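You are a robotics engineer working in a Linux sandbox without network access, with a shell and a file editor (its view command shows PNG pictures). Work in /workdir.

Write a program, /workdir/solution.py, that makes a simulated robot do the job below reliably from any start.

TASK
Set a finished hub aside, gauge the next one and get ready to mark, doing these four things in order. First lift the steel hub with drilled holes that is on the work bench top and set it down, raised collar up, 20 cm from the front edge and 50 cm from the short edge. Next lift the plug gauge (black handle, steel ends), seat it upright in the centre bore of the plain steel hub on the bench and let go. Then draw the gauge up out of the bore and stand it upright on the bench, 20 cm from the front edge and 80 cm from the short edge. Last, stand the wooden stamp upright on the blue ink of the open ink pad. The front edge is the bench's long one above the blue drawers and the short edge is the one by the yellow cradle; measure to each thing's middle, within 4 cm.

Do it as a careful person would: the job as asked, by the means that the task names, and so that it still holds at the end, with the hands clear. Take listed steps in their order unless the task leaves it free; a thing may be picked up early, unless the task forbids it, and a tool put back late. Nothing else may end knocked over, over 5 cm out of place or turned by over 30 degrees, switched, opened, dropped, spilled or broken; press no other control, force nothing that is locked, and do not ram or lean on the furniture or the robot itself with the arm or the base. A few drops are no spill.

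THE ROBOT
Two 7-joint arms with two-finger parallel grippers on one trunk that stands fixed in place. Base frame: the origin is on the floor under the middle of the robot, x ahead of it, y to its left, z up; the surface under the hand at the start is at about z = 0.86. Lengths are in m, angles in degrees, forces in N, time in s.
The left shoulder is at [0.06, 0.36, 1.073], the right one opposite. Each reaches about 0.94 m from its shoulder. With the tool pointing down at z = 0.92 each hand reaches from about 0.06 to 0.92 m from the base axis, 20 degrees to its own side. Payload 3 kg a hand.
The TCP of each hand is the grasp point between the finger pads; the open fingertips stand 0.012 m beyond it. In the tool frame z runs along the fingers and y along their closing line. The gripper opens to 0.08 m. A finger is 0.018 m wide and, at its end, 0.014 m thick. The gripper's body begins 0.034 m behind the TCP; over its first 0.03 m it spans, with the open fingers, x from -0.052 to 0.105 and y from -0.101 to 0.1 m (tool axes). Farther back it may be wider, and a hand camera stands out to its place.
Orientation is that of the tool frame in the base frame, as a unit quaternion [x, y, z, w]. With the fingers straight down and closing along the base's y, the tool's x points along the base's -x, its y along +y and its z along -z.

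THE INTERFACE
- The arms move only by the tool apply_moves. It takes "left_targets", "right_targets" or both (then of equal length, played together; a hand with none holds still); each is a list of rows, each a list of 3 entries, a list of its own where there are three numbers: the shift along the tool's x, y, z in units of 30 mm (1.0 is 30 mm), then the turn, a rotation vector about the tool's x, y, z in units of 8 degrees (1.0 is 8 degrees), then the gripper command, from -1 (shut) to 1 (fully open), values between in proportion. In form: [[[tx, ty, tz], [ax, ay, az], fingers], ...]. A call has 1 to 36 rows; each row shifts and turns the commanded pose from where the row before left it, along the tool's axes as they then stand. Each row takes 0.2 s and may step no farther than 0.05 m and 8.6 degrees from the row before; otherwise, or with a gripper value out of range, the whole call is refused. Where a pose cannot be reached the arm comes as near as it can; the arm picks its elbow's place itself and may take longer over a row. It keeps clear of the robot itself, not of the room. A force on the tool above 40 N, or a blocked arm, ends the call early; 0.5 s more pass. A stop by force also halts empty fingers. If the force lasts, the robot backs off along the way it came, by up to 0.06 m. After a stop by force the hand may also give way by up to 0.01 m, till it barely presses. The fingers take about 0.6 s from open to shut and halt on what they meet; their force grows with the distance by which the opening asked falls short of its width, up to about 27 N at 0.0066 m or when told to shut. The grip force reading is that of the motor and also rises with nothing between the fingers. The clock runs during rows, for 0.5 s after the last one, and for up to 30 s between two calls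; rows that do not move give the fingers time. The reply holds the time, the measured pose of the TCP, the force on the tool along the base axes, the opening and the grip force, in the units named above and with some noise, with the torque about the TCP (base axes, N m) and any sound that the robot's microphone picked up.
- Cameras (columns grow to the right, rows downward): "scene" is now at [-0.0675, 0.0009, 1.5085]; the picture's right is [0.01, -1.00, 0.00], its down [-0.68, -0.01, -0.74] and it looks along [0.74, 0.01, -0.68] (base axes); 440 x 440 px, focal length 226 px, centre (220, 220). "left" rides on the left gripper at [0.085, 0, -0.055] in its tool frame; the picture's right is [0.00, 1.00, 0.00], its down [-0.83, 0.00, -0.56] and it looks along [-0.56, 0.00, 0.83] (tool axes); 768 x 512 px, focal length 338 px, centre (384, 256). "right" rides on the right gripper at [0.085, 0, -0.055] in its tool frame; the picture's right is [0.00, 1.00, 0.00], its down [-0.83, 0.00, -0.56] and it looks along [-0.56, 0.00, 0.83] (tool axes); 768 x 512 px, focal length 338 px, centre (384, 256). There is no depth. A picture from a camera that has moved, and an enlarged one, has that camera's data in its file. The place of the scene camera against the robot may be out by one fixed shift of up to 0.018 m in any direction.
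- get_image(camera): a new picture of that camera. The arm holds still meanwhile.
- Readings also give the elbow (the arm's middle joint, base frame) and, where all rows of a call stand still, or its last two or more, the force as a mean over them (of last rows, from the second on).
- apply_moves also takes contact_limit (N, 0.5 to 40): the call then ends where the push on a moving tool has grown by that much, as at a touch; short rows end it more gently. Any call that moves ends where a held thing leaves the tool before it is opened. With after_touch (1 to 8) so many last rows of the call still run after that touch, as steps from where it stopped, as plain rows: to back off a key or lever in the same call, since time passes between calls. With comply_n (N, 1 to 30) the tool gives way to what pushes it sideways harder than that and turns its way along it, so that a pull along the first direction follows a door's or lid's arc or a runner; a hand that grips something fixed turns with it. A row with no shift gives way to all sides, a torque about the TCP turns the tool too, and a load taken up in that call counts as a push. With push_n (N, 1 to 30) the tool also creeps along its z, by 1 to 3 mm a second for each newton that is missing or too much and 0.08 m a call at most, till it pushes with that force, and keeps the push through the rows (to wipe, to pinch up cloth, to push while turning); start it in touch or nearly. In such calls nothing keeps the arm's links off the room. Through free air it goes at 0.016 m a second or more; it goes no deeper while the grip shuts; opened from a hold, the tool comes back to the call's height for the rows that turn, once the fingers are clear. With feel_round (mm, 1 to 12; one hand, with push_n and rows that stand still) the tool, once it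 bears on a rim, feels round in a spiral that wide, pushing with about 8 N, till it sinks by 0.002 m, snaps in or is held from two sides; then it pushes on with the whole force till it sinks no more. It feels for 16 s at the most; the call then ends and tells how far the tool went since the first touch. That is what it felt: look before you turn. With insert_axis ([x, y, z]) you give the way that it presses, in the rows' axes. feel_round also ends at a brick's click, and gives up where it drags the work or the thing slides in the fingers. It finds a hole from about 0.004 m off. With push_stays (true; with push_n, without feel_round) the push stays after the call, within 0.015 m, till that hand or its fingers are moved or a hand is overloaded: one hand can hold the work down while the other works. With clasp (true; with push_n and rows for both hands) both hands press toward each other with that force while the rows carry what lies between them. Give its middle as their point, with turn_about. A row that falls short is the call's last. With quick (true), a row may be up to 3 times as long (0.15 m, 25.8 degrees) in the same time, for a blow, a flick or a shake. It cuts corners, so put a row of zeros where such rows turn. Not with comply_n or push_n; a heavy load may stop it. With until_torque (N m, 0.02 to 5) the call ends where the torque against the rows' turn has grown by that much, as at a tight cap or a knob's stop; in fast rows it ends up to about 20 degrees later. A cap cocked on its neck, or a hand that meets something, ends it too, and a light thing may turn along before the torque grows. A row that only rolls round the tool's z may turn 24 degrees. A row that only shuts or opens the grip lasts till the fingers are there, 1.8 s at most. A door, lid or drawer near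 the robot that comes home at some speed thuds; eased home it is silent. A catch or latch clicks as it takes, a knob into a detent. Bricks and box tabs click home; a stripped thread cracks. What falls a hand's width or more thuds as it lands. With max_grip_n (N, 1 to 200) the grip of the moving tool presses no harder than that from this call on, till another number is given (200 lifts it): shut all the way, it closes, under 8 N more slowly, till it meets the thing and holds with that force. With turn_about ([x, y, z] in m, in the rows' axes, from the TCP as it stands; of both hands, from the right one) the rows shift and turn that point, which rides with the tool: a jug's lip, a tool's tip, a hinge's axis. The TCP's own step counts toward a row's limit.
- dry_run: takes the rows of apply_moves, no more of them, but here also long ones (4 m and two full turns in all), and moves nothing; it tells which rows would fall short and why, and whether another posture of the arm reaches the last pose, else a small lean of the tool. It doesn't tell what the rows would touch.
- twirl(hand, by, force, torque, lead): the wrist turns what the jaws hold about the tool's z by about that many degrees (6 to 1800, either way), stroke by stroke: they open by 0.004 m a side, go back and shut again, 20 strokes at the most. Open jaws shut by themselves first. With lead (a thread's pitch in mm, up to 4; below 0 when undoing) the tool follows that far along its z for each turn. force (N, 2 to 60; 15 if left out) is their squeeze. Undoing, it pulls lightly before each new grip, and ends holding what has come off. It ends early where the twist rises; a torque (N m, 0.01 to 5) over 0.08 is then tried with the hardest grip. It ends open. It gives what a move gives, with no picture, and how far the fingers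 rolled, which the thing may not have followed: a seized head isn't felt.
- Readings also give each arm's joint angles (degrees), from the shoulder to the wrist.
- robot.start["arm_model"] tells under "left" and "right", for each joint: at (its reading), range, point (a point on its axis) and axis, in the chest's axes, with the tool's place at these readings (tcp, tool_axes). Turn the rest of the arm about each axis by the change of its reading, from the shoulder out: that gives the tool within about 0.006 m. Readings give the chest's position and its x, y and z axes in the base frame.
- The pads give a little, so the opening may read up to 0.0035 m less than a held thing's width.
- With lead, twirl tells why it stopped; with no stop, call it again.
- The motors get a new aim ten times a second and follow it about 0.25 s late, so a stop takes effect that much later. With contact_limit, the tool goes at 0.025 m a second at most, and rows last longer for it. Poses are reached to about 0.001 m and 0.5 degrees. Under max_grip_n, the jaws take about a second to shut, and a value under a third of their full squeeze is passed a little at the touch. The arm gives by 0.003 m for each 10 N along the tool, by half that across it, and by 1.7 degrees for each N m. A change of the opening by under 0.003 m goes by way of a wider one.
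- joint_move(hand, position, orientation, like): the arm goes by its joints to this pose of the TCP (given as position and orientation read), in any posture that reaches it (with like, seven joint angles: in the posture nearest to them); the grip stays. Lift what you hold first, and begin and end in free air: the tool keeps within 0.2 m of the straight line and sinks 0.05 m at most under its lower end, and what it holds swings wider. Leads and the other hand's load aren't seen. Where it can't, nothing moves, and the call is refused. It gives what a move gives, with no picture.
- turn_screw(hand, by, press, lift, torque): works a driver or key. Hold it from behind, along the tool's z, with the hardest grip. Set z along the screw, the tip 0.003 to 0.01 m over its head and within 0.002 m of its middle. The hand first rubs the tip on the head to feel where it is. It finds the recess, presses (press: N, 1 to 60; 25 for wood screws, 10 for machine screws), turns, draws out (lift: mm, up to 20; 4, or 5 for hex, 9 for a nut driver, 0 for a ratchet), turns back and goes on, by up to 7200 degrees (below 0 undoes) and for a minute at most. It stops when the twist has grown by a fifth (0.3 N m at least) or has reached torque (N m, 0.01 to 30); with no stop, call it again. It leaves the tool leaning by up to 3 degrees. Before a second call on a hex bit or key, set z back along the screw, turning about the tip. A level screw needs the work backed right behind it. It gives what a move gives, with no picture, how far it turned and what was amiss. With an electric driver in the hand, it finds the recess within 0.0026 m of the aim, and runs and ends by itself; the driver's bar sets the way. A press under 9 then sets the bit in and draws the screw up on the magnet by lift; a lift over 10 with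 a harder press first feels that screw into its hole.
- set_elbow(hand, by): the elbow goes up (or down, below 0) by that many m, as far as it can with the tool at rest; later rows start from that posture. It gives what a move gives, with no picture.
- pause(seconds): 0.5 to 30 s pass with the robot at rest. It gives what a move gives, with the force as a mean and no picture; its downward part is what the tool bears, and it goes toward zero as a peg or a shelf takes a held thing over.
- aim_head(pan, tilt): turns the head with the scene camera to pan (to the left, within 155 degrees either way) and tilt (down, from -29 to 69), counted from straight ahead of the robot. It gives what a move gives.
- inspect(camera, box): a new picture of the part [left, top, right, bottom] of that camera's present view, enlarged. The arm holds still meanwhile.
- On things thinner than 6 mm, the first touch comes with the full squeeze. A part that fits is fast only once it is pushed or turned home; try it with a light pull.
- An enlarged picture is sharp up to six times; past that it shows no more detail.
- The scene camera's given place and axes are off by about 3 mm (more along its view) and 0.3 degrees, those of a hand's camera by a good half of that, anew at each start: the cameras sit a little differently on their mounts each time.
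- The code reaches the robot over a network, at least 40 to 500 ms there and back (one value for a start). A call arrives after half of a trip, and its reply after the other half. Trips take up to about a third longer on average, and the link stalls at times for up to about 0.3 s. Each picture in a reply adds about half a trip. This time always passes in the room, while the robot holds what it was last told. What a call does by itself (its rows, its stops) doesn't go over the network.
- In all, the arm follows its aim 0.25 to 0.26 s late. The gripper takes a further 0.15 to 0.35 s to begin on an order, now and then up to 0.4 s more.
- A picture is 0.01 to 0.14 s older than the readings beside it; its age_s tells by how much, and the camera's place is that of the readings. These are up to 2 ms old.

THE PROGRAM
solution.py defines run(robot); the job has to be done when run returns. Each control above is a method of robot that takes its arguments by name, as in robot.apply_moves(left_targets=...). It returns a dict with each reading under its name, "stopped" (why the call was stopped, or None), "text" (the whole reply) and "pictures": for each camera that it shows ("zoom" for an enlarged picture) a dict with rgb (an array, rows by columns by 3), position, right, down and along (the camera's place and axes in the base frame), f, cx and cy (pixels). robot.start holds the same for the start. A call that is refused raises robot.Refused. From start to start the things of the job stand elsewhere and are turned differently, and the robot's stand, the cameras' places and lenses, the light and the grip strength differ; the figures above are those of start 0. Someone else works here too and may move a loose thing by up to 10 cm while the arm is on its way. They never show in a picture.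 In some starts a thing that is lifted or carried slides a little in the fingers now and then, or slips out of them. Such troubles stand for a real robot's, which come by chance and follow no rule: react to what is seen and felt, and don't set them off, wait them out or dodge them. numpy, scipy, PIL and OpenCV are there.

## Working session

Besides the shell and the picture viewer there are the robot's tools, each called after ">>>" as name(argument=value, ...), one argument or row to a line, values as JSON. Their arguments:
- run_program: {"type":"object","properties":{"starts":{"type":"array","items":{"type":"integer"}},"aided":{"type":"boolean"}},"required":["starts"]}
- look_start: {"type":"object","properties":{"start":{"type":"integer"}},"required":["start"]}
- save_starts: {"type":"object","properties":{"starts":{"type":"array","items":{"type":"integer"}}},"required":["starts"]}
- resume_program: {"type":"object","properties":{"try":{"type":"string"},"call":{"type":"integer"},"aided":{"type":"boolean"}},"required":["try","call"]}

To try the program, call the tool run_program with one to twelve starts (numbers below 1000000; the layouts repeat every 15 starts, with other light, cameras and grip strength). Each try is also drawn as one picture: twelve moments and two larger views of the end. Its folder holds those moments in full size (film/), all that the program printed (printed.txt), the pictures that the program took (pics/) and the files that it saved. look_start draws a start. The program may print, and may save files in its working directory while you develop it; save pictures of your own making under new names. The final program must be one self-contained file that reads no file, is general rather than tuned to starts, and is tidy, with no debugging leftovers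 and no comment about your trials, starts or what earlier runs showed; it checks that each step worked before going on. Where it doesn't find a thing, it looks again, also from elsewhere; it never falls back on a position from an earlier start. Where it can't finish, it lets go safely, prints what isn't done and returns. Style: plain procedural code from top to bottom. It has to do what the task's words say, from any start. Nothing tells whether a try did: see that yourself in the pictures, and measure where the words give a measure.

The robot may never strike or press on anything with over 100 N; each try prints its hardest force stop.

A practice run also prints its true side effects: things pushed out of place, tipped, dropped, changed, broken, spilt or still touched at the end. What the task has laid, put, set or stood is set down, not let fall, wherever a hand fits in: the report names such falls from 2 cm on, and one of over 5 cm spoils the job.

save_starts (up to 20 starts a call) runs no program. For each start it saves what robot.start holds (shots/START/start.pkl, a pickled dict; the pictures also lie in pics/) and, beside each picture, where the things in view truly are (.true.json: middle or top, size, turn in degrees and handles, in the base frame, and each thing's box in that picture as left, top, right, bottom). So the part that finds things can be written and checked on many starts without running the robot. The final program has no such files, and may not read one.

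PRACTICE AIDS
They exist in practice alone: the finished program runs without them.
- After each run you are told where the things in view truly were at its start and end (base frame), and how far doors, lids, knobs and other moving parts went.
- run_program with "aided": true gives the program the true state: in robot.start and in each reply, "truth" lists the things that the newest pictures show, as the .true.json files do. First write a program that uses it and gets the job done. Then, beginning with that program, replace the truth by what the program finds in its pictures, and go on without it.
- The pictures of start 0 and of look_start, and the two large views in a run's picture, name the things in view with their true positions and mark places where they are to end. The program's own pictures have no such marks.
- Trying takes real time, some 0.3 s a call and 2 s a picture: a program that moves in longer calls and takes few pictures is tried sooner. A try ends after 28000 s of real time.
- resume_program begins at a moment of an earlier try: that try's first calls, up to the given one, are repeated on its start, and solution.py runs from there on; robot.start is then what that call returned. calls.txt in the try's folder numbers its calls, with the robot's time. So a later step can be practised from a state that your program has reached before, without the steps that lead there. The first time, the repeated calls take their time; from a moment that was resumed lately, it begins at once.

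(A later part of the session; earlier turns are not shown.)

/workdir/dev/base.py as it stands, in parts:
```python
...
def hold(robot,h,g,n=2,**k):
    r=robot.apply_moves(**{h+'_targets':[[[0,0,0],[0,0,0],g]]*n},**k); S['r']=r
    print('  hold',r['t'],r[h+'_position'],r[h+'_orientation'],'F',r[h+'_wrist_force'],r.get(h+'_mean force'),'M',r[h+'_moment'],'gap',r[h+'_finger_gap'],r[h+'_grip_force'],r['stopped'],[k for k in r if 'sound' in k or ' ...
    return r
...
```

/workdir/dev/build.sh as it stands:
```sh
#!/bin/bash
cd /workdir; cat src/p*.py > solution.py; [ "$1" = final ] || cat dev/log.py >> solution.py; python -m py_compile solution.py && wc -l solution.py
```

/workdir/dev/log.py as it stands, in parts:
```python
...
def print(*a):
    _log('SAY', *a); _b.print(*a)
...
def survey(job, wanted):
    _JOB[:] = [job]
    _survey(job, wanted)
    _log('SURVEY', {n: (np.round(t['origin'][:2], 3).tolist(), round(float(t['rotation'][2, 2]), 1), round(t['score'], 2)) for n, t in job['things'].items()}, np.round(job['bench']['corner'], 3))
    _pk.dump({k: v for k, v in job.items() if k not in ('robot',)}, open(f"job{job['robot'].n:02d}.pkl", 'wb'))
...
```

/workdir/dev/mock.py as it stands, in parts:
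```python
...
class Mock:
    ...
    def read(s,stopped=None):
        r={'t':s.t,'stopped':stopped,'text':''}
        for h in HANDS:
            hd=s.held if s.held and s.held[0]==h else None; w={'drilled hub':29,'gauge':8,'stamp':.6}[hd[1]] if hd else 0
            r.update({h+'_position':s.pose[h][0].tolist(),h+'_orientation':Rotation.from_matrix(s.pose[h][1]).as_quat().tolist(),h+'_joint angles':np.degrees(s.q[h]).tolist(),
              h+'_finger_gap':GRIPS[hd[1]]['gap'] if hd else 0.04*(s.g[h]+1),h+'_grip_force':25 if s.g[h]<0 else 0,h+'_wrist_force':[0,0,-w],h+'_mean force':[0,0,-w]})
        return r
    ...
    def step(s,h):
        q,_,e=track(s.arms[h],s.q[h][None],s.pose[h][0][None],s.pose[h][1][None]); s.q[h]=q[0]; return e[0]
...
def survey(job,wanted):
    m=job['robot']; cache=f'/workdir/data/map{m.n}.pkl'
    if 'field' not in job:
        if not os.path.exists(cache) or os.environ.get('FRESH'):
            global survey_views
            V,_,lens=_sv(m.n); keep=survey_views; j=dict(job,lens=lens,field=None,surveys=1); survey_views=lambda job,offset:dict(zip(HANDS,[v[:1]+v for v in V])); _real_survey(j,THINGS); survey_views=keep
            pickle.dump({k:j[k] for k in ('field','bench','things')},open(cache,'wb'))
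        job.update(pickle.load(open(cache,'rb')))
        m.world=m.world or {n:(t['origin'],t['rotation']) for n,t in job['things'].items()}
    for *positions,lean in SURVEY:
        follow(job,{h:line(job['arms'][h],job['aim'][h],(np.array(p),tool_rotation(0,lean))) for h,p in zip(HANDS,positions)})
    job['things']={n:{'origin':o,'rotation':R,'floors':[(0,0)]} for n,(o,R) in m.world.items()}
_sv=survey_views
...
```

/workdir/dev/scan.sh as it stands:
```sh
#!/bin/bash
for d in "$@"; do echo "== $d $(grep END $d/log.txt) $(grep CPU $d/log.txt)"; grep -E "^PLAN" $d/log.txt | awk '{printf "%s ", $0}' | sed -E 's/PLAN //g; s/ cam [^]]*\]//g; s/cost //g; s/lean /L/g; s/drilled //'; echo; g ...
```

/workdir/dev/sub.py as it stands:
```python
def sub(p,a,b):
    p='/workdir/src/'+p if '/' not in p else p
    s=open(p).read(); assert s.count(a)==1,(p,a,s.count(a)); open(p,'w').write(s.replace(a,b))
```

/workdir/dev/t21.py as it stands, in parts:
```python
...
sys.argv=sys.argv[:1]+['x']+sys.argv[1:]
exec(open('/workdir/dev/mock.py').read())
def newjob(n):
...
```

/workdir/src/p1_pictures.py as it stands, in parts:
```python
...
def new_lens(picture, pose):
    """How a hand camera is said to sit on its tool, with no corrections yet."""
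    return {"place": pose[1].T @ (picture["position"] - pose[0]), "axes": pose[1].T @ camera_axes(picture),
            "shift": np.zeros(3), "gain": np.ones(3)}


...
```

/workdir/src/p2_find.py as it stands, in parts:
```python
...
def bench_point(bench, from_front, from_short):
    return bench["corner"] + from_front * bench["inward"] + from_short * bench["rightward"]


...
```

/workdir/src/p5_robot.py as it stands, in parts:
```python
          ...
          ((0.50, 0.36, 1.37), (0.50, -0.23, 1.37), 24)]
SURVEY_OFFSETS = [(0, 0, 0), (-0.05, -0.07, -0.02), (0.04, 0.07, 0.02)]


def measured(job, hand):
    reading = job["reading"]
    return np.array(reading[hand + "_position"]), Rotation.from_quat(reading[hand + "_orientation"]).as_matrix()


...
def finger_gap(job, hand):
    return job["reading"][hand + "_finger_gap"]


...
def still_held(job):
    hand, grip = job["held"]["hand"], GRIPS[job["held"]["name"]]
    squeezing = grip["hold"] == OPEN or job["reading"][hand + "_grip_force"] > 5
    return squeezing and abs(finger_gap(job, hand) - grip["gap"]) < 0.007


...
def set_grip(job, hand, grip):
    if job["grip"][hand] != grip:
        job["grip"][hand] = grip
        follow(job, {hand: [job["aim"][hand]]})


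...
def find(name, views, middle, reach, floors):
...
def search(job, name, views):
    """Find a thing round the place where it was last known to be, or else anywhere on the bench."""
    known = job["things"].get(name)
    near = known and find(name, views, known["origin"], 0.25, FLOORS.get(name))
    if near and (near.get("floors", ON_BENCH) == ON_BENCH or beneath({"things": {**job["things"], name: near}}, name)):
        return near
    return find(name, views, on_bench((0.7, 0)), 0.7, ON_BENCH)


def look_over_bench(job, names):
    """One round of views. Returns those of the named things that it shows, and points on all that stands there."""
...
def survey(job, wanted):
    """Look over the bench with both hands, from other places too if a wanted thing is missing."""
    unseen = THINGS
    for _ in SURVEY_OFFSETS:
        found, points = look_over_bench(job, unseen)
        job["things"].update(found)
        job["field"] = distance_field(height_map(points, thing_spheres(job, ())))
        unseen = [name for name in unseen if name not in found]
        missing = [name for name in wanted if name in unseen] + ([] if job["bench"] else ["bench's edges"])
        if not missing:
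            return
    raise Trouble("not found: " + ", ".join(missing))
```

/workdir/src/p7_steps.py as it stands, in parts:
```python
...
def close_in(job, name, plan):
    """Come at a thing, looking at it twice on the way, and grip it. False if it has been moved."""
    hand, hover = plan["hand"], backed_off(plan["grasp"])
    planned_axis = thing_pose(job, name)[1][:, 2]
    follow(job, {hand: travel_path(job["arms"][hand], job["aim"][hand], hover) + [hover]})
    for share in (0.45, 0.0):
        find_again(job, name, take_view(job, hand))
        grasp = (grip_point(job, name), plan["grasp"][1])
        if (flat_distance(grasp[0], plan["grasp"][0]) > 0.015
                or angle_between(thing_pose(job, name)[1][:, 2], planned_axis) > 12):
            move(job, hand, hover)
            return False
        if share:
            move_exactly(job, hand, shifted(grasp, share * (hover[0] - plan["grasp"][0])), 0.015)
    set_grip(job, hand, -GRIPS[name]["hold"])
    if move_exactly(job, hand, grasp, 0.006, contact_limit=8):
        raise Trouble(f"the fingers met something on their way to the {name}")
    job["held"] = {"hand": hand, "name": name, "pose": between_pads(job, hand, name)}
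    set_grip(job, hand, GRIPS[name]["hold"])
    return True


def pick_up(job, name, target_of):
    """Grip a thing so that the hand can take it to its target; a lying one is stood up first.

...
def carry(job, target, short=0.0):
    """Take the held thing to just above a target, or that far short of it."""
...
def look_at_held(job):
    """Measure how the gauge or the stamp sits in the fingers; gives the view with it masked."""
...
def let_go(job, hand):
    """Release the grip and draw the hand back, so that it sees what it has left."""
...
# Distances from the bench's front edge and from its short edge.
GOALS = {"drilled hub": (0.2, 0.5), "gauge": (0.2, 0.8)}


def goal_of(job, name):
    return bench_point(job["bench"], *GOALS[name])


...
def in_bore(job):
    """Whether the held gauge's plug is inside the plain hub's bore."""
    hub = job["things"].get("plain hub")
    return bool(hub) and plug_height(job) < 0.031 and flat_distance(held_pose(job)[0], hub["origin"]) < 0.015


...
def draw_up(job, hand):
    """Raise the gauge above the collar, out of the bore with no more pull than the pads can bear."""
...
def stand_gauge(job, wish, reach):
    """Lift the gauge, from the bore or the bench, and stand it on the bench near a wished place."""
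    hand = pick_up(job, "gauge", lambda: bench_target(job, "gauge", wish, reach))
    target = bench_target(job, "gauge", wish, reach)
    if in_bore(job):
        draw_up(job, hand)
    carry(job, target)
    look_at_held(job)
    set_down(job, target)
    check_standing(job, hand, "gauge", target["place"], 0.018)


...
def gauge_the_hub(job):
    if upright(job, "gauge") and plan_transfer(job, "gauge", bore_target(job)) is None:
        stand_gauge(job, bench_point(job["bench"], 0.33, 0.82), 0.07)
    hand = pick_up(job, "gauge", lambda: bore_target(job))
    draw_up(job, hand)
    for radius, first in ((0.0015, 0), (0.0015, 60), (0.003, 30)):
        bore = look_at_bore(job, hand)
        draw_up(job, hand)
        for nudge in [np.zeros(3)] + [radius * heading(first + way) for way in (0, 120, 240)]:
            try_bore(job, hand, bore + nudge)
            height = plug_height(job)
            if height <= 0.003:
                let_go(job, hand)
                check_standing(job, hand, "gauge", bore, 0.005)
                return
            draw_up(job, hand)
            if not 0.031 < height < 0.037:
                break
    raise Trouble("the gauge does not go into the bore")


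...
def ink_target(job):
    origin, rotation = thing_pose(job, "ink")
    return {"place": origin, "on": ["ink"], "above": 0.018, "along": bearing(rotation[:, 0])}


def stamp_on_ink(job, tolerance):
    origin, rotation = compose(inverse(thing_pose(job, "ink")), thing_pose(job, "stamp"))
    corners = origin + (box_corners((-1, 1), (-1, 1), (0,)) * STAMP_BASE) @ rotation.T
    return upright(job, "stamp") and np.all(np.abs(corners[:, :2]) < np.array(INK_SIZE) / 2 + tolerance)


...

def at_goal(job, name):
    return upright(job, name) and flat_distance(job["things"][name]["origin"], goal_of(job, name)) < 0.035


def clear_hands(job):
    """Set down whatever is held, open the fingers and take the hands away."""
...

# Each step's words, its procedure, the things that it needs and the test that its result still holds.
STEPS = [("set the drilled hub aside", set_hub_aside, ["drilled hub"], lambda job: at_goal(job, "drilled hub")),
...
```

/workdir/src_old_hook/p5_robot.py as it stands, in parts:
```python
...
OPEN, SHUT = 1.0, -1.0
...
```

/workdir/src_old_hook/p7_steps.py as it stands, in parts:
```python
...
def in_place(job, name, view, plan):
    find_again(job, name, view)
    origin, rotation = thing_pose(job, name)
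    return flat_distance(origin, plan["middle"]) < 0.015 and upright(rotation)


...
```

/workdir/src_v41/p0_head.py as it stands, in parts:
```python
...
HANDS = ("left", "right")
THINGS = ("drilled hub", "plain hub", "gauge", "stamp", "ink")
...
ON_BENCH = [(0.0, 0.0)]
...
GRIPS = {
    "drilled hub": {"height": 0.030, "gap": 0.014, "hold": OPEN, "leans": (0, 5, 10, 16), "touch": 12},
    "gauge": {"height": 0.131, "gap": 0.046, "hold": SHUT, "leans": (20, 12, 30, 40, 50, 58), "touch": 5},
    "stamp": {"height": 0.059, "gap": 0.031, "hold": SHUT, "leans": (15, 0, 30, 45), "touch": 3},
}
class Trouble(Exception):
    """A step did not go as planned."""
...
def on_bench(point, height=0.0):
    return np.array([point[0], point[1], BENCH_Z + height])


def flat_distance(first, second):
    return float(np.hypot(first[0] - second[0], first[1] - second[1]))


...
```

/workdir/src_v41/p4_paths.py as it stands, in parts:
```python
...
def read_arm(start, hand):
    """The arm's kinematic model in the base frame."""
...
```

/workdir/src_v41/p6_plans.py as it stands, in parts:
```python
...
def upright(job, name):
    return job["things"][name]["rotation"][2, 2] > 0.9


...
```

```bash
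cd /workdir; python - <<'E'
exec(open('dev/sub.py').read())
sub('p5_robot.py','''    hand, grip = job["held"]["hand"], GRIPS[job["held"]["name"]]
    squeezing = grip["hold"] == OPEN or job["reading"][hand + "_grip_force"] > 5
    return squeezing and abs(finger_gap(job, hand) - grip["gap"]) < 0.007
''','''    """Whether something keeps the fingers from going all the way."""
    hand = job["held"]["hand"]
    if job["grip"][hand] == OPEN:
        return finger_gap(job, hand) < 0.035
    return finger_gap(job, hand) > 0.008 and job["reading"][hand + "_grip_force"] > 5
''')
sub('p7_steps.py','''    set_grip(job, hand, GRIPS[name]["hold"])
    return True
''','''    set_grip(job, hand, GRIPS[name]["hold"])
    if abs(finger_gap(job, hand) - GRIPS[name]["gap"]) > 0.007:
        let_go(job, hand)
        raise Trouble(f"the fingers have the {name} by the wrong part")
    return True
''')
sub('p7_steps.py','"on": ["ink"], "above": 0.018','"on": ["ink"], "above": 0.024')
sub('p7_steps.py','''    if in_bore(job):
        draw_up(job, hand)
    carry(job, target)
''','''    if in_bore(job):
        draw_up(job, hand)
        look_at_held(job)
        draw_up(job, hand)
    carry(job, target)
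''')
sub('p7_steps.py','''GOALS = {"drilled hub": (0.2, 0.5), "gauge": (0.2, 0.8)}
''','''GOALS = {"drilled hub": (0.2, 0.5), "gauge": (0.2, 0.8)}

# Where, by the same measure, the gauge changes hands if no arm reaches both it and the bore.
BETWEEN_ARMS = (0.33, 0.82)
''')
sub('p7_steps.py','bench_point(job["bench"], 0.33, 0.82)','bench_point(job["bench"], *BETWEEN_ARMS)')
sub('p5_robot.py','''SURVEY_OFFSETS = [(0, 0, 0), (-0.05, -0.07, -0.02), (0.04, 0.07, 0.02)]
''','''SURVEY_OFFSETS = [(0, 0, 0), (-0.05, -0.07, -0.02), (0.04, 0.07, 0.02)]
SEARCH_REACH = 0.7
''')
sub('p5_robot.py','find(name, views, on_bench((0.7, 0)), 0.7, ON_BENCH)','find(name, views, on_bench((SEARCH_REACH, 0)), SEARCH_REACH, ON_BENCH)')
sub('p5_robot.py','''    unseen = THINGS
    for _ in SURVEY_OFFSETS:
        found, points = look_over_bench(job, unseen)
''','''    job["unseen"] = THINGS
    for _ in SURVEY_OFFSETS:
        found, points = look_over_bench(job, job["unseen"])
''')
sub('p5_robot.py','''        unseen = [name for name in unseen if name not in found]
        missing = [name for name in wanted if name in unseen] + ([] if job["bench"] else ["bench's edges"])
''','''        job["unseen"] = [name for name in job["unseen"] if name not in found]
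        missing = [name for name in wanted if name in job["unseen"]] + ([] if job["bench"] else ["bench's edges"])
''')
sub('p7_steps.py','''def at_goal(job, name):
    return upright(job, name) and flat_distance(job["things"][name]["origin"], goal_of(job, name)) < 0.035
''','''def in_place(job, name):
    """Whether the last survey showed a thing upright where it is to end."""
    if name in job["unseen"] or not upright(job, name):
        return False
    if name == "stamp":
        return stamp_on_ink(job, 0.008)
    return flat_distance(job["things"][name]["origin"], goal_of(job, name)) < 0.035
''')
s=open('src/p7_steps.py').read()
i=s.index("# Each step's words"); 
s=s[:i]+'''# Each step's words, its procedure, the things that it needs and the thing that it leaves in its last place.
STEPS = [("set the drilled hub aside", set_hub_aside, ["drilled hub"], "drilled hub"),
         ("seat the gauge in the plain hub", gauge_the_hub, ["gauge", "plain hub"], None),
         ("stand the gauge on the bench", put_gauge_back, ["gauge"], "gauge"),
         ("stand the stamp on the ink", ink_the_stamp, ["stamp", "ink"], "stamp")]


def attempt(job, words, step, needed):
    """Carry out a step, looking over the bench and starting it anew after any trouble."""
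    for retry in range(10):
        try:
            if retry or any(name in job["unseen"] for name in needed):
                survey(job, needed)
            step(job)
            return True
        except (Trouble, job["robot"].Refused) as trouble:
            print(f"Trying to {words}: {trouble}")
            clear_hands(job)
    return False


def undone_steps(job):
    """Look over the result. Returns the steps that are not seen to hold."""
    placing = [step for step in STEPS if step[3]]
    clear_hands(job)
    try:
        survey(job, [step[3] for step in placing])
    except (Trouble, job["robot"].Refused) as trouble:
        print("While looking over the result:", trouble)
    return [step for step in placing if not in_place(job, step[3])]


def run(robot):
    start = robot.start
    job = {"robot": robot, "reading": start, "held": None, "things": {}, "unseen": THINGS, "surveys": 0,
           "grip": dict.fromkeys(HANDS, OPEN), "arms": {hand: read_arm(start, hand) for hand in HANDS}}
    job["aim"] = {hand: (measured(job, hand)[0], job["arms"][hand]["tool"]) for hand in HANDS}
    job["lens"] = {hand: new_lens(start["pictures"][hand], job["aim"][hand]) for hand in HANDS}
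    to_do = list(STEPS)
    for _ in range(3):
        while to_do and attempt(job, *to_do[0][:3]):
            to_do.pop(0)
        if to_do:
            break
        to_do = undone_steps(job)
        if not to_do:
            break
    clear_hands(job)
    print("Not done: " + "; ".join(step[0] for step in to_do) if to_do else "All four steps are done.")
'''
open('src/p7_steps.py','w').write(s)
sub('/workdir/dev/mock.py',"    job['things']={n:{'origin':o","    job['unseen']=[]\n    job['things']={n:{'origin':o")
sub('/workdir/dev/log.py',"np.round(job['bench']['corner'], 3))","np.round(job['bench']['corner'], 3), 'UNSEEN' if job['unseen'] else '', job['unseen'])")
sub('/workdir/dev/scan.sh','"BORE|STOP|','"UNSEEN|BORE|STOP|')
E
awk 'length > 120 {print FILENAME": "FNR": "length}' src/*.py; python dev/mock.py 10 | tail -2; sed -n 60,100p dev/mock.py
```

```text
All four steps are done.
  t 210 calls 81 cpu 17
_sv=survey_views
def take_view(job,hand): return None
def look_at_held(job): return None
def fit_bore(view,origin): return origin
def find_again(job,name,view):
    o,R=job['robot'].world[name]; d=flat_distance(o,job['things'][name]['origin']); job['things'][name]={'origin':o,'rotation':R,'floors':[(0,0)]}; return d
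_pt=plan_transfer
def plan_transfer(job,name,target):
    p=_pt(job,name,target)
    if VERBOSE: print('   PLAN',name,p and f"{p['hand']} cost {p['cost']:.1f} lean {angle_between(p['grasp'][1][:,2],-UP):.0f} {p.get('raising','')}")
    return p
VERBOSE=True
if __name__=='__main__' and len(sys.argv)>1 and sys.argv[1].isdigit():
    for n in map(int,sys.argv[1:]):
        t0=time.time(); m=Mock(n); print('start',n); run(m); print('  t',round(m.t),'calls',m.calls,'cpu',round(time.time()-t0))
```

```bash
cd /workdir; dev/build.sh; rm -rf runs/03[0-8]*/pics runs/03[0-8]*/film
```

```text
1803 solution.py
```

>>> run_program(
  starts=[80,81,82,83,84,85,86,87],
  aided=false,
)

```text
start 80: the program ran to its end; ended at 443 s after 175 calls; force stops 0; side effects: none; picture: runs/045_start80/film.png
truly, at the start (base frame, m): drilled steel hub middle [0.626, 0.317, 0.877], turned 86.0 degrees; work bench top [0.74, -0.25, 0.86], turned -90.0 degrees; bore plug gauge middle [0.65, 0.035, 0.93], turned 14.0 degrees; hub bore top [0.716, -0.12, 0.86], turned 59.0 degrees; rubber stamp middle [0.526, -0.118, 0.899], turned -122.0 degrees; ink pad top [0.396, -0.155, 0.874], turned 17.0 degrees; plain steel hub middle [0.716, -0.12, 0.877], turned 99.0 degrees; ink pad middle [0.385, -0.12, 0.868], turned 17.0 degrees; small spray bottle trigger middle [0.961, 0.02, 1.04], turned to -0.0 degrees (shut 0.0, open 20.0)
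truly, at the end (base frame, m): drilled steel hub middle [0.524, 0.321, 0.877], turned 86.0 degrees; work bench top [0.74, -0.25, 0.86], turned -90.0 degrees; bore plug gauge middle [0.522, 0.021, 0.93], turned 14.0 degrees; hub bore top [0.719, -0.122, 0.86], turned 58.0 degrees; rubber stamp middle [0.4, -0.156, 0.913], turned 19.0 degrees; ink pad top [0.396, -0.155, 0.874], turned 17.0 degrees
truly, parts that move: small spray bottle trigger turns from 0 (shut) to 20 (open) degrees: -0 at the start, -0 to -0 on the way, -0 at the end; left bench drawer slides from 0 (shut) to 340 (open) mm: 0 at the start, 0 to 0 on the way, 0 at the end; right bench drawer slides from 0 (shut) to 340 (open) mm: 0 at the start, 0 to 0 on the way, 0 at the end
Trying to stand the stamp on the ink: the stamp is not in the fingers
All four steps are done.

start 81: the program ran to its end; ended at 327 s after 117 calls; force stops 0; side effects: none; picture: runs/045_start81/film.png
truly, at the start (base frame, m): drilled steel hub middle [0.727, 0.317, 0.877], turned 166.0 degrees; work bench top [0.79, -0.2, 0.86], turned -90.0 degrees; bore plug gauge middle [0.657, 0.076, 0.93], turned 14.0 degrees; hub bore top [0.814, -0.182, 0.86], turned 46.0 degrees; rubber stamp middle [0.441, -0.065, 0.899], turned -88.0 degrees; ink pad top [0.518, -0.4, 0.874], turned 89.0 degrees; ink pad middle [0.482, -0.399, 0.868], turned 89.0 degrees; plain steel hub middle [0.814, -0.182, 0.877], turned 86.0 degrees; right bench drawer middle [0.541, -0.42, 0.731], slid to 0.0 (shut 0.0, open 0.34); feeder index button middle [0.775, -0.595, 0.93], slid to -0.0 (shut 0.0, open 0.004)
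truly, at the end (base frame, m): drilled steel hub middle [0.574, 0.369, 0.877], turned 165.0 degrees; work bench top [0.79, -0.2, 0.86], turned -90.0 degrees; bore plug gauge middle [0.57, 0.071, 0.93], turned 14.0 degrees; hub bore top [0.814, -0.182, 0.86], turned 46.0 degrees; rubber stamp middle [0.516, -0.4, 0.913], turned -89.0 degrees; ink pad top [0.518, -0.4, 0.874], turned 89.0 degrees; ink pad middle [0.482, -0.399, 0.868], turned 89.0 degrees
truly, parts that move: right bench drawer slides from 0 (shut) to 340 (open) mm: 0 at the start, 0 to 0 on the way, 0 at the end; feeder index button slides from 0 (shut) to 4 (open) mm: -0 at the start, -0 to -0 on the way, -0 at the end; left bench drawer slides from 0 (shut) to 340 (open) mm: 0 at the start, 0 to 0 on the way, 0 at the end; small spray bottle trigger turns from 0 (shut) to 20 (open) degrees: -0 at the start, -0 to -0 on the way, -0 at the end
All four steps are done.

start 82: the program ran to its end; ended at 353 s after 147 calls; force stops 0; side effects: none; picture: runs/045_start82/film.png
truly, at the start (base frame, m): drilled steel hub middle [0.764, 0.398, 0.877], turned 94.0 degrees; work bench top [0.69, -0.3, 0.86], turned -90.0 degrees; bore plug gauge middle [0.535, 0.12, 0.93], turned 132.0 degrees; hub bore top [0.706, -0.068, 0.86], turned -8.0 degrees; rubber stamp middle [0.617, -0.243, 0.899], turned 88.0 degrees; ink pad top [0.475, -0.362, 0.874], turned 35.0 degrees; plain steel hub middle [0.706, -0.068, 0.877], turned 32.0 degrees; ink pad middle [0.454, -0.332, 0.868], turned 35.0 degrees; small spray bottle trigger middle [0.911, -0.03, 1.04], turned to -0.0 degrees (shut 0.0, open 20.0); small spray bottle middle [0.94, -0.04, 0.972], turned -20.0 degrees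; bolt middle [0.98, -0.31, 0.883], turned -2.0 degrees; bolt middle [0.98, -0.34, 0.883], turned 0.0 degrees; steel parts dish middle [0.98, -0.34, 0.881], turned -90.0 degrees; bolt middle [0.98, -0.37, 0.883], turned 2.0 degrees
truly, at the end (base frame, m): drilled steel hub middle [0.473, 0.27, 0.877], turned 94.0 degrees; work bench top [0.69, -0.3, 0.86], turned -90.0 degrees; bore plug gauge middle [0.469, -0.031, 0.93], turned 132.0 degrees; hub bore top [0.706, -0.068, 0.86], turned -8.0 degrees; rubber stamp middle [0.476, -0.359, 0.913], turned 35.0 degrees; ink pad top [0.475, -0.362, 0.874], turned 35.0 degrees; ink pad middle [0.454, -0.332, 0.868], turned 35.0 degrees
truly, parts that move: small spray bottle trigger turns from 0 (shut) to 20 (open) degrees: -0 at the start, -0 to -0 on the way, -0 at the end; left bench drawer slides from 0 (shut) to 340 (open) mm: 0 at the start, 0 to 0 on the way, 0 at the end; right bench drawer slides from 0 (shut) to 340 (open) mm: 0 at the start, 0 to 0 on the way, 0 at the end; feeder index button slides from 0 (shut) to 4 (open) mm: -0 at the start, -0 to -0 on the way, -0 at the end
Trying to seat the gauge in the plain hub: the gauge is not in the fingers
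All four steps are done.

start 83: the program ran to its end; ended at 293 s after 120 calls; force stops 0; side effects: none; picture: runs/045_start83/film.png
truly, at the start (base frame, m): drilled steel hub middle [0.728, 0.063, 0.877], turned 118.0 degrees; work bench top [0.74, -0.3, 0.86], turned -90.0 degrees; bore plug gauge middle [0.55, -0.077, 0.93], turned -104.0 degrees; hub bore top [0.733, -0.323, 0.86], turned -164.0 degrees; rubber stamp middle [0.563, -0.15, 0.899], turned 83.0 degrees; ink pad top [0.571, -0.543, 0.874], turned 93.0 degrees; ink pad middle [0.535, -0.545, 0.868], turned 93.0 degrees; plain steel hub middle [0.733, -0.323, 0.877], turned -124.0 degrees; right bench drawer middle [0.491, -0.52, 0.731], slid to 0.0 (shut 0.0, open 0.34); feeder index button middle [0.725, -0.695, 0.93], slid to -0.0 (shut 0.0, open 0.004); left bench drawer middle [0.491, 0.2, 0.731], slid to 0.0 (shut 0.0, open 0.34)
truly, at the end (base frame, m): drilled steel hub middle [0.519, 0.269, 0.877], turned 119.0 degrees; work bench top [0.74, -0.3, 0.86], turned -90.0 degrees; bore plug gauge middle [0.518, -0.031, 0.93], turned -106.0 degrees; hub bore top [0.733, -0.323, 0.86], turned -164.0 degrees; rubber stamp middle [0.57, -0.545, 0.913], turned 93.0 degrees; ink pad top [0.571, -0.543, 0.874], turned 93.0 degrees; ink pad middle [0.535, -0.545, 0.868], turned 93.0 degrees
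truly, parts that move: right bench drawer slides from 0 (shut) to 340 (open) mm: 0 at the start, 0 to 0 on the way, 0 at the end; feeder index button slides from 0 (shut) to 4 (open) mm: -0 at the start, -0 to -0 on the way, -0 at the end; left bench drawer slides from 0 (shut) to 340 (open) mm: 0 at the start, 0 to 0 on the way, 0 at the end; small spray bottle trigger turns from 0 (shut) to 20 (open) degrees: -0 at the start, -0 to -0 on the way, -0 at the end; fixture clamp switch turns from 0 (shut) to 90 (open) degrees: 0 at the start, 0 to 0 on the way, 0 at the end; main switch turns from 0 (shut) to 90 (open) degrees: 90 at the start, 90 to 90 on the way, 90 at the end
All four steps are done.

start 84: the program ran to its end; ended at 302 s after 119 calls; force stops 0; side effects: none; picture: runs/045_start84/film.png
truly, at the start (base frame, m): drilled steel hub middle [0.818, 0.273, 0.877], turned -33.0 degrees; work bench top [0.79, -0.2, 0.86], turned -90.0 degrees; bore plug gauge middle [0.74, 0.038, 0.93], turned 148.0 degrees; hub bore top [0.873, -0.152, 0.86], turned 51.0 degrees; rubber stamp middle [0.635, -0.248, 0.899], turned 106.0 degrees; ink pad top [0.506, -0.234, 0.874], turned 106.0 degrees; ink pad middle [0.471, -0.244, 0.868], turned 106.0 degrees; plain steel hub middle [0.873, -0.152, 0.877], turned 91.0 degrees; left bench drawer middle [0.541, 0.3, 0.731], slid to 0.0 (shut 0.0, open 0.34)
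truly, at the end (base frame, m): drilled steel hub middle [0.572, 0.366, 0.877], turned -32.0 degrees; work bench top [0.79, -0.2, 0.86], turned -90.0 degrees; bore plug gauge middle [0.571, 0.066, 0.93], turned 147.0 degrees; hub bore top [0.873, -0.152, 0.86], turned 51.0 degrees; rubber stamp middle [0.506, -0.232, 0.913], turned 105.0 degrees; ink pad top [0.506, -0.234, 0.874], turned 106.0 degrees
truly, parts that move: left bench drawer slides from 0 (shut) to 340 (open) mm: 0 at the start, 0 to 0 on the way, 0 at the end; small spray bottle trigger turns from 0 (shut) to 20 (open) degrees: -0 at the start, -0 to -0 on the way, -0 at the end; right bench drawer slides from 0 (shut) to 340 (open) mm: 0 at the start, 0 to 0 on the way, 0 at the end; feeder index button slides from 0 (shut) to 4 (open) mm: -0 at the start, -0 to -0 on the way, -0 at the end; mark button slides from 0 (shut) to 4 (open) mm: -0 at the start, -0 to -0 on the way, -0 at the end
All four steps are done.

start 85: the program ran to its end; ended at 330 s after 134 calls; force stops 0; side effects: none; picture: runs/045_start85/film.png
truly, at the start (base frame, m): drilled steel hub middle [0.757, 0.254, 0.877], turned -167.0 degrees; work bench top [0.79, -0.2, 0.86], turned -90.0 degrees; bore plug gauge middle [0.969, 0.195, 0.93], turned 55.0 degrees; hub bore top [0.852, -0.2, 0.86], turned -38.0 degrees; rubber stamp middle [0.704, -0.002, 0.899], turned -32.0 degrees; ink pad top [0.556, -0.384, 0.874], turned 100.0 degrees; ink pad middle [0.52, -0.39, 0.868], turned 100.0 degrees; left bench drawer middle [0.541, 0.3, 0.731], slid to 0.0 (shut 0.0, open 0.34); plain steel hub middle [0.852, -0.2, 0.877], turned 2.0 degrees
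truly, at the end (base frame, m): drilled steel hub middle [0.573, 0.368, 0.877], turned -167.0 degrees; work bench top [0.79, -0.2, 0.86], turned -90.0 degrees; bore plug gauge middle [0.571, 0.069, 0.93], turned 75.0 degrees; hub bore top [0.852, -0.2, 0.86], turned -38.0 degrees; rubber stamp middle [0.552, -0.383, 0.913], turned -82.0 degrees; ink pad top [0.556, -0.384, 0.874], turned 100.0 degrees; ink pad middle [0.52, -0.39, 0.868], turned 100.0 degrees
truly, parts that move: left bench drawer slides from 0 (shut) to 340 (open) mm: 0 at the start, 0 to 0 on the way, 0 at the end; small spray bottle trigger turns from 0 (shut) to 20 (open) degrees: -0 at the start, -0 to -0 on the way, -0 at the end; right bench drawer slides from 0 (shut) to 340 (open) mm: 0 at the start, 0 to 0 on the way, 0 at the end; feeder index button slides from 0 (shut) to 4 (open) mm: -0 at the start, -0 to -0 on the way, -0 at the end; mark button slides from 0 (shut) to 4 (open) mm: -0 at the start, -0 to -0 on the way, -0 at the end
All four steps are done.

start 86: the program ran to its end; ended at 339 s after 120 calls; force stops 0; side effects: none; picture: runs/045_start86/film.png
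truly, at the start (base frame, m): drilled steel hub middle [0.691, 0.463, 0.877], turned -105.0 degrees; work bench top [0.69, -0.25, 0.86], turned -90.0 degrees; bore plug gauge middle [0.537, 0.109, 0.93], turned -15.0 degrees; hub bore top [0.762, 0.156, 0.86], turned 135.0 degrees; rubber stamp middle [0.443, -0.08, 0.899], turned -68.0 degrees; ink pad top [0.378, -0.235, 0.874], turned 172.0 degrees; small spray bottle trigger middle [0.911, 0.02, 1.04], turned to -0.0 degrees (shut 0.0, open 20.0); small spray bottle middle [0.94, 0.01, 0.972], turned -20.0 degrees; plain steel hub middle [0.762, 0.156, 0.877], turned 176.0 degrees; ink pad middle [0.373, -0.271, 0.868], turned 172.0 degrees; bolt middle [0.98, -0.26, 0.883], turned -2.0 degrees; bolt middle [0.98, -0.29, 0.883], turned 0.0 degrees; steel parts dish middle [0.98, -0.29, 0.881], turned -90.0 degrees; bolt middle [0.98, -0.32, 0.883], turned 2.0 degrees
truly, at the end (base frame, m): drilled steel hub middle [0.473, 0.317, 0.877], turned -104.0 degrees; work bench top [0.69, -0.25, 0.86], turned -90.0 degrees; bore plug gauge middle [0.471, 0.02, 0.93], turned -15.0 degrees; hub bore top [0.762, 0.156, 0.86], turned 136.0 degrees; rubber stamp middle [0.381, -0.236, 0.913], turned -8.0 degrees; ink pad top [0.378, -0.235, 0.874], turned 172.0 degrees; feeder index button middle [0.675, -0.645, 0.93], slid to -0.0 (shut 0.0, open 0.004)
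truly, parts that move: small spray bottle trigger turns from 0 (shut) to 20 (open) degrees: -0 at the start, -0 to -0 on the way, -0 at the end; feeder index button slides from 0 (shut) to 4 (open) mm: -0 at the start, -0 to -0 on the way, -0 at the end; left bench drawer slides from 0 (shut) to 340 (open) mm: 0 at the start, 0 to 0 on the way, 0 at the end; right bench drawer slides from 0 (shut) to 340 (open) mm: 0 at the start, 0 to 0 on the way, 0 at the end
All four steps are done.

start 87: the program ran to its end; ended at 291 s after 118 calls; force stops 0; side effects: none; picture: runs/045_start87/film.png
truly, at the start (base frame, m): drilled steel hub middle [0.724, 0.408, 0.877], turned -34.0 degrees; work bench top [0.74, -0.3, 0.86], turned -90.0 degrees; bore plug gauge middle [0.796, 0.166, 0.93], turned 68.0 degrees; hub bore top [0.783, -0.012, 0.86], turned 62.0 degrees; rubber stamp middle [0.402, -0.105, 0.899], turned -79.0 degrees; ink pad top [0.571, -0.404, 0.874], turned 18.0 degrees; ink pad middle [0.56, -0.369, 0.868], turned 18.0 degrees; plain steel hub middle [0.783, -0.012, 0.877], turned 102.0 degrees
truly, at the end (base frame, m): drilled steel hub middle [0.521, 0.267, 0.877], turned -34.0 degrees; work bench top [0.74, -0.3, 0.86], turned -90.0 degrees; bore plug gauge middle [0.52, -0.033, 0.93], turned 67.0 degrees; hub bore top [0.783, -0.012, 0.86], turned 62.0 degrees; rubber stamp middle [0.569, -0.401, 0.913], turned -161.0 degrees; ink pad top [0.571, -0.404, 0.874], turned 18.0 degrees
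truly, parts that move: left bench drawer slides from 0 (shut) to 340 (open) mm: 0 at the start, 0 to 0 on the way, 0 at the end; small spray bottle trigger turns from 0 (shut) to 20 (open) degrees: -0 at the start, -0 to -0 on the way, -0 at the end; right bench drawer slides from 0 (shut) to 340 (open) mm: 0 at the start, 0 to 0 on the way, 0 at the end; feeder index button slides from 0 (shut) to 4 (open) mm: -0 at the start, -0 to -0 on the way, -0 at the end; mark button slides from 0 (shut) to 4 (open) mm: -0 at the start, -0 to -0 on the way, -0 at the end
All four steps are done.
```

```bash
cd /workdir && ls runs | tail -5 && dev/scan.sh runs/045_* | cut -c1-200
```

```text
045_start83
045_start84
045_start85
045_start86
045_start87
== runs/045_start80 END t 443.2 calls 175 pics 49 CPU 178 MB 299
hub left 0.0 L0 gauge left 0.0 L20 gauge left 0.0 L20 gauge left 0.0 L20 stamp right 1.4 L15 stamp right 1.2 L15 
  BORE [ 716.1 -120.9  860. ] err 
  BORE [ 718.3 -122.6  860. ] err 
   #118 t=281.6 r n=36  [ 506.5 -123.   957.7] F[-0.2  0.6  0.8] gap 0.0 N35 STOP stopped in row 16 (right hand): the held thing left the to
SAY Trying to stand the stamp on the ink: the stamp is not in the fingers
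   #53 t=143.8 l n=16 8 C [ 720.6 -123.4 1019.1] F[-0.6  0.3 -5.6] gap 46.1 N45 TOUCH7 
   #57 t=149.2 l n=16 8 C [ 721.8 -123.7 1019.2] F[-1.5  0.9 -5.1] gap 46.1 N44 TOUCH7 
   #61 t=154.6 l n=16 8 C [ 720.3 -123.3 1018.3] F[-1.   1.7 -4.6] gap 46.1 N45 TOUCH7 
   #62 t=159.1 l n=19  P10 [ 720.1 -122.6 1015.1] F[-4.3  2.4  2.4] gap 46.1 N45  
   #63 t=163.6 l n=19  P10 [ 719.9 -122.7 1013.8] F[-5.3  4.9  0.6] gap 46.1 N46  
   #64 t=168.0 l n=19  P10 [ 720.3 -122.2 1012.6] F[-7.1  4.3  2.6] gap 46.1 N45  
   #65 t=172.5 l n=19  P10 [ 719.8 -122.8  998.5] F[-7.1  5.8 -3.5] gap 46.1 N45  
   #66 t=174.3 l n=6  P7.0 C [ 719.1 -122.2 1005.1] F[ -2.    0.5 -11.7] gap 46.1 N45  
   #67 t=176.2 l n=6  P7.0 C [ 719.  -122.3 1024.1] F[ 0.1  0.2 -8. ] gap 46.1 N45  
   #74 t=189.4 l n=16 8 C [ 719.9 -122.9 1022.4] F[ 0.3  1.6 -7.5] gap 46.1 N45 TOUCH6 
   #78 t=195.6 l n=16 8 C [ 719.7 -122.   998.3] F[-1.4  0.6 -8.2] gap 46.1 N44 TOUCH10 
   #79 t=200.0 l n=19  P10 [ 720.  -123.   990.5] F[-1.4 -0.1 -5.1] gap 46.1 N45  
== runs/045_start81 END t 326.8 calls 117 pics 36 CPU 167 MB 299
hub left 0.0 L0 gauge right 0.4 L20 gauge right 0.4 L20 gauge right 0.0 L20 stamp right 0.7 L15 
  BORE [ 814.8 -181.7  860. ] err 
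  SEE v25 ink [ 0.515  -0.4003  0.874 ] moved 8.3 score 0.69 err 
   #54 t=170.5 r n=16 8 C [ 814.5 -181.5  991.4] F[-0.1 -0.1 -4.3] gap 46.0 N37 TOUCH15 
== runs/045_start82 END t 353.2 calls 147 pics 48 CPU 183 MB 299
hub left 0.2 L0 gauge left 0.0 L20 gauge left 0.0 L20 gauge left 0.0 L20 gauge left 0.0 L20 gauge left 0.0 L20 stamp left 0.7 L15 
   #45 t=115.1 l n=7  [ 535.3  119.8 1036.9] F[-0.1 -0.9  0.3] gap 0.0 N21 STOP stopped in row 7 (left hand): the held thing left the tool; 
SAY Trying to seat the gauge in the plain hub: the gauge is not in the fingers
  BORE [706.2 -68.3 860. ] err 
   #82 t=207.1 l n=16 8 C [705.7 -68.5 990.4] F[ 0.4  0.2 -4.9] gap 45.8 N29 TOUCH15 
== runs/045_start83 END t 292.9 calls 120 pics 36 CPU 125 MB 311
hub left 0.0 L0 gauge right 0.4 L20 gauge right 0.4 L20 gauge right 0.4 L20 stamp right 0.8 L15 
  BORE [ 733.6 -322.8  860. ] err 
   #54 t=136.0 r n=16 8 C [ 734.4 -321.6 1010.7] F[-0.6 -0.4 -5.4] gap 46.3 N21 TOUCH10 
   #55 t=140.4 r n=19  P10 [ 734.2 -322.3 1001.5] F[-0.6 -0.9 -7.7] gap 46.3 N21  
   #56 t=144.8 r n=19  P10 [ 734.2 -321.7  992.1] F[ 0.4 -1.5 -0.4] gap 46.3 N21  
== runs/045_start84 END t 302.1 calls 119 pics 36 CPU 135 MB 320
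hub left 0.0 L0 gauge right 0.0 L20 gauge right 0.0 L20 gauge right 0.0 L20 stamp left 0.0 L15 
  BORE [ 873.5 -152.1  860. ] err 
   #54 t=140.6 r n=16 8 C [ 874.5 -150.8 1005.6] F[ 0.5  0.5 -4.4] gap 45.9 N42 TOUCH11 
   #55 t=145.0 r n=19  P10 [ 874.9 -150.9  992.1] F[ 1.2 -0.6 -8.1] gap 45.9 N43  
== runs/045_start85 END t 330.1 calls 134 pics 40 CPU 140 MB 309
hub left 0.0 L0 gauge None gauge left 4.0 L50 gauge right 1.2 L20 gauge right 0.4 L20 stamp right 0.7 L15 
   JM left 147.8 [0.3797, 0.5601, 1.2505] [2.5, -36.1, -24.2, 122.9, -13.7, 90.6, -17.8] t: 147.8
  BORE [ 852.1 -201.   860. ] err 
   #71 t=183.3 r n=16 8 C [ 851.8 -200.9  991.6] F[ 0.2  0.3 -3.7] gap 46.0 N22 TOUCH15 
== runs/045_start86 END t 339.0 calls 120 pics 36 CPU 158 MB 301
hub left 0.3 L0 gauge left 0.0 L20 gauge left 0.0 L20 gauge left 0.0 L20 stamp right 2.2 L15 
  BORE [762.6 156.3 860. ] err 
   #53 t=169.4 l n=16 8 C [ 763.9  156.5 1007.3] F[-1.7  0.5 -5. ] gap 46.1 N43 TOUCH9 
   #54 t=173.8 l n=19  P10 [763.  156.4 997.1] F[-0.4 -2.7 -4.8] gap 46.1 N43  
   #55 t=178.2 l n=19  P10 [762.4 156.2 990.5] F[ 0.2 -2.5 -3.7] gap 46.1 N43  
== runs/045_start87 END t 291.0 calls 118 pics 36 CPU 127 MB 304
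hub left 0.0 L0 gauge left 0.0 L20 gauge left 0.0 L20 gauge left 0.0 L20 stamp right 2.8 L15 
  BORE [782.9 -11.9 860. ] err 
   #53 t=134.6 l n=16 8 C [ 782.5  -11.  1005.5] F[-0.4 -0.3 -8.1] gap 46.4 N30 TOUCH10 
   #54 t=138.9 l n=19  P10 [781.8 -11.3 990.1] F[-0.2 -1.1 -7. ] gap 46.4 N30  
```

```bash
cd /workdir && cat dev/build.sh && wc -l src/*.py && cat dev/log.py | head -120
```

```text
#!/bin/bash
cd /workdir; cat src/p*.py > solution.py; [ "$1" = final ] || cat dev/log.py >> solution.py; python -m py_compile solution.py && wc -l solution.py
  105 src/p0_head.py
  182 src/p1_pictures.py
  413 src/p2_find.py
   81 src/p3_map.py
  218 src/p4_paths.py
  205 src/p5_robot.py
  147 src/p6_plans.py
  381 src/p7_steps.py
 1732 total


# ================= dev logging (not part of the final program)
import pickle as _pk, builtins as _b, time as _time
def _log(*a):
    with open('log.txt', 'a') as f: _b.print(*a, file=f)
def print(*a):
    _log('SAY', *a); _b.print(*a)
_run = run
class _Spy:
    def __init__(self, robot):
        self.r = robot; self.start = robot.start; self.Refused = robot.Refused; self.truth = {}; self.n = 0; self.calls = 0; self.t = 0
        self.see(robot.start, quiet=True)
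    def see(self, reply, quiet=False):
        for t in reply.get('truth', []):
            k = t['name'] + ('_top' if 'top' in t else '')
            if k not in ('drilled steel hub', 'plain steel hub', 'bore plug gauge', 'rubber stamp', 'ink pad_top'): continue
            v = (t.get('centre', t.get('top')), t.get('yaw'), t.get('tilt'))
            o = self.truth.get(k)
            if o and not quiet and (np.linalg.norm(np.subtract(o[0], v[0])) > 0.0015 or abs((o[2] or 0) - (v[2] or 0)) > 1): _log('      TRUTH', k, o, '->', v)
            self.truth[k] = v
    def __getattr__(self, name):
        def call(**k):
            reply = getattr(self.r, name)(**k); self.calls += 1
            if name == 'get_image':
                self.n += 1; self.see(reply)
                h = k['camera']
                if _JOB and 'field' in _JOB[0]:
                    _pk.dump(dict(picture=reply['pictures'][h], truth=dict(self.truth), lens=_JOB[0]['lens'][h], gap=finger_gap(_JOB[0], h), held=_JOB[0]['held'], things=_JOB[0]['things']), open(f'v{self.n:02d}.pkl', 'wb'))
            elif name == 'dry_run':
                if 'every row' not in reply['text']: _log('      dry:', reply['text'][:230])
            else:
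                self.t = reply['t']
                if name == 'joint_move': _log('   JM', k['hand'], reply['t'], reply[k['hand'] + '_position'], reply[k['hand'] + '_joint angles'], reply['text'][:150])
                for h in HANDS:
                    if h + '_targets' in k and len([x for x in k if 'targets' in x]) == 1 or name == 'pause' and _JOB[0]['held'] and _JOB[0]['held']['hand'] == h:
                        _log(f"   #{self.calls} t={reply['t']} {h[0]} n={len(k.get(h+'_targets',[]))} {k.get('contact_limit','')}{' P%s'%k['push_n'] if 'push_n' in k else ''}{' C' if 'comply_n' in k else ''} {np.round(np.array(reply[h+'_position'])*1000,1)} F{np.round(reply.get(h+'_mean force', reply[h+'_wrist_force']),1)} gap {reply[h+'_finger_gap']*1000:.1f} N{reply[h+'_grip_force']:.0f} {_short(reply['stopped'])}", [(x, reply[x]) for x in reply if 'sound' in x or 'hear' in x] or '')
            return reply
        return call
_JOB = []
def _short(t): return '' if not t else 'TOUCH' + t.split()[3] if 'as much as was asked' in t else 'STOP ' + t[:110]
_fit_bore = fit_bore
def fit_bore(view, origin):
    b = _fit_bore(view, origin); tr = _JOB[0]['robot'].truth.get('plain steel hub')
    _log('  BORE', np.round(b * 1000, 1), 'err', np.round((b[:2] - tr[0][:2]) * 1000, 1) if tr else ''); return b
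_TN = {'drilled hub': 'drilled steel hub', 'plain hub': 'plain steel hub', 'gauge': 'bore plug gauge', 'stamp': 'rubber stamp', 'ink': 'ink pad_top'}
_survey = survey
def survey(job, wanted):
    _JOB[:] = [job]
    _survey(job, wanted)
    _log('SURVEY', {n: (np.round(t['origin'][:2], 3).tolist(), round(float(t['rotation'][2, 2]), 1), round(t['score'], 2)) for n, t in job['things'].items()}, np.round(job['bench']['corner'], 3), 'UNSEEN' if job['unseen'] else '', job['unseen'])
    _pk.dump({k: v for k, v in job.items() if k not in ('robot',)}, open(f"job{job['robot'].n:02d}.pkl", 'wb'))
_find_again = find_again
def find_again(job, name, view):
    d = _find_again(job, name, view); t = job['things'][name]; tr = job['robot'].truth.get(_TN[name])
    _log(f"  SEE v{job['robot'].n:02d} {name} {np.round(t['origin'], 4)} moved {d*1000:.1f} score {t['score']:.2f}", 'err', np.round((t['origin'][:2] - tr[0][:2]) * 1000, 1) if tr else '')
    return d
_look_at_held = look_at_held
def look_at_held(job):
    before = job['held']['pose']; v = _look_at_held(job); after = job['held']['pose']; n = job['held']['name']
    a, b = compose(v['pose'], before), compose(v['pose'], after); tr = job['robot'].truth.get(_TN[n])
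    _log(f"  HELD v{job['robot'].n:02d} {n} shift {np.round((b[0]-a[0])*1000,1)} tilt {angle_between(b[1][:,2],UP):.1f}", 'err', np.round((b[0] + b[1][:, 2] * (0.07 if n == 'gauge' else 0.039) - tr[0]) * 1000, 1) if tr else '', tr)
    return v
_plan_transfer = plan_transfer
def plan_transfer(job, name, target):
    p = _plan_transfer(job, name, target)
    _log('PLAN', name, p and f"{p['hand']} cost {p['cost']:.1f} lean {angle_between(p['grasp'][1][:,2],-UP):.0f} cam {bearing(p['grasp'][1][:,0]):.0f} q{np.round(np.degrees(p['angles'])).astype(int)}")
    return p
def run(robot):
    np.set_printoptions(suppress=True, linewidth=200)
    spy = _Spy(robot); t0 = _time.process_time(); _run(spy); import resource; _log('CPU', round(_time.process_time() - t0), 'MB', resource.getrusage(resource.RUSAGE_SELF).ru_maxrss >> 10); _log('END t', spy.t, 'calls', spy.calls, 'pics', spy.n)
```

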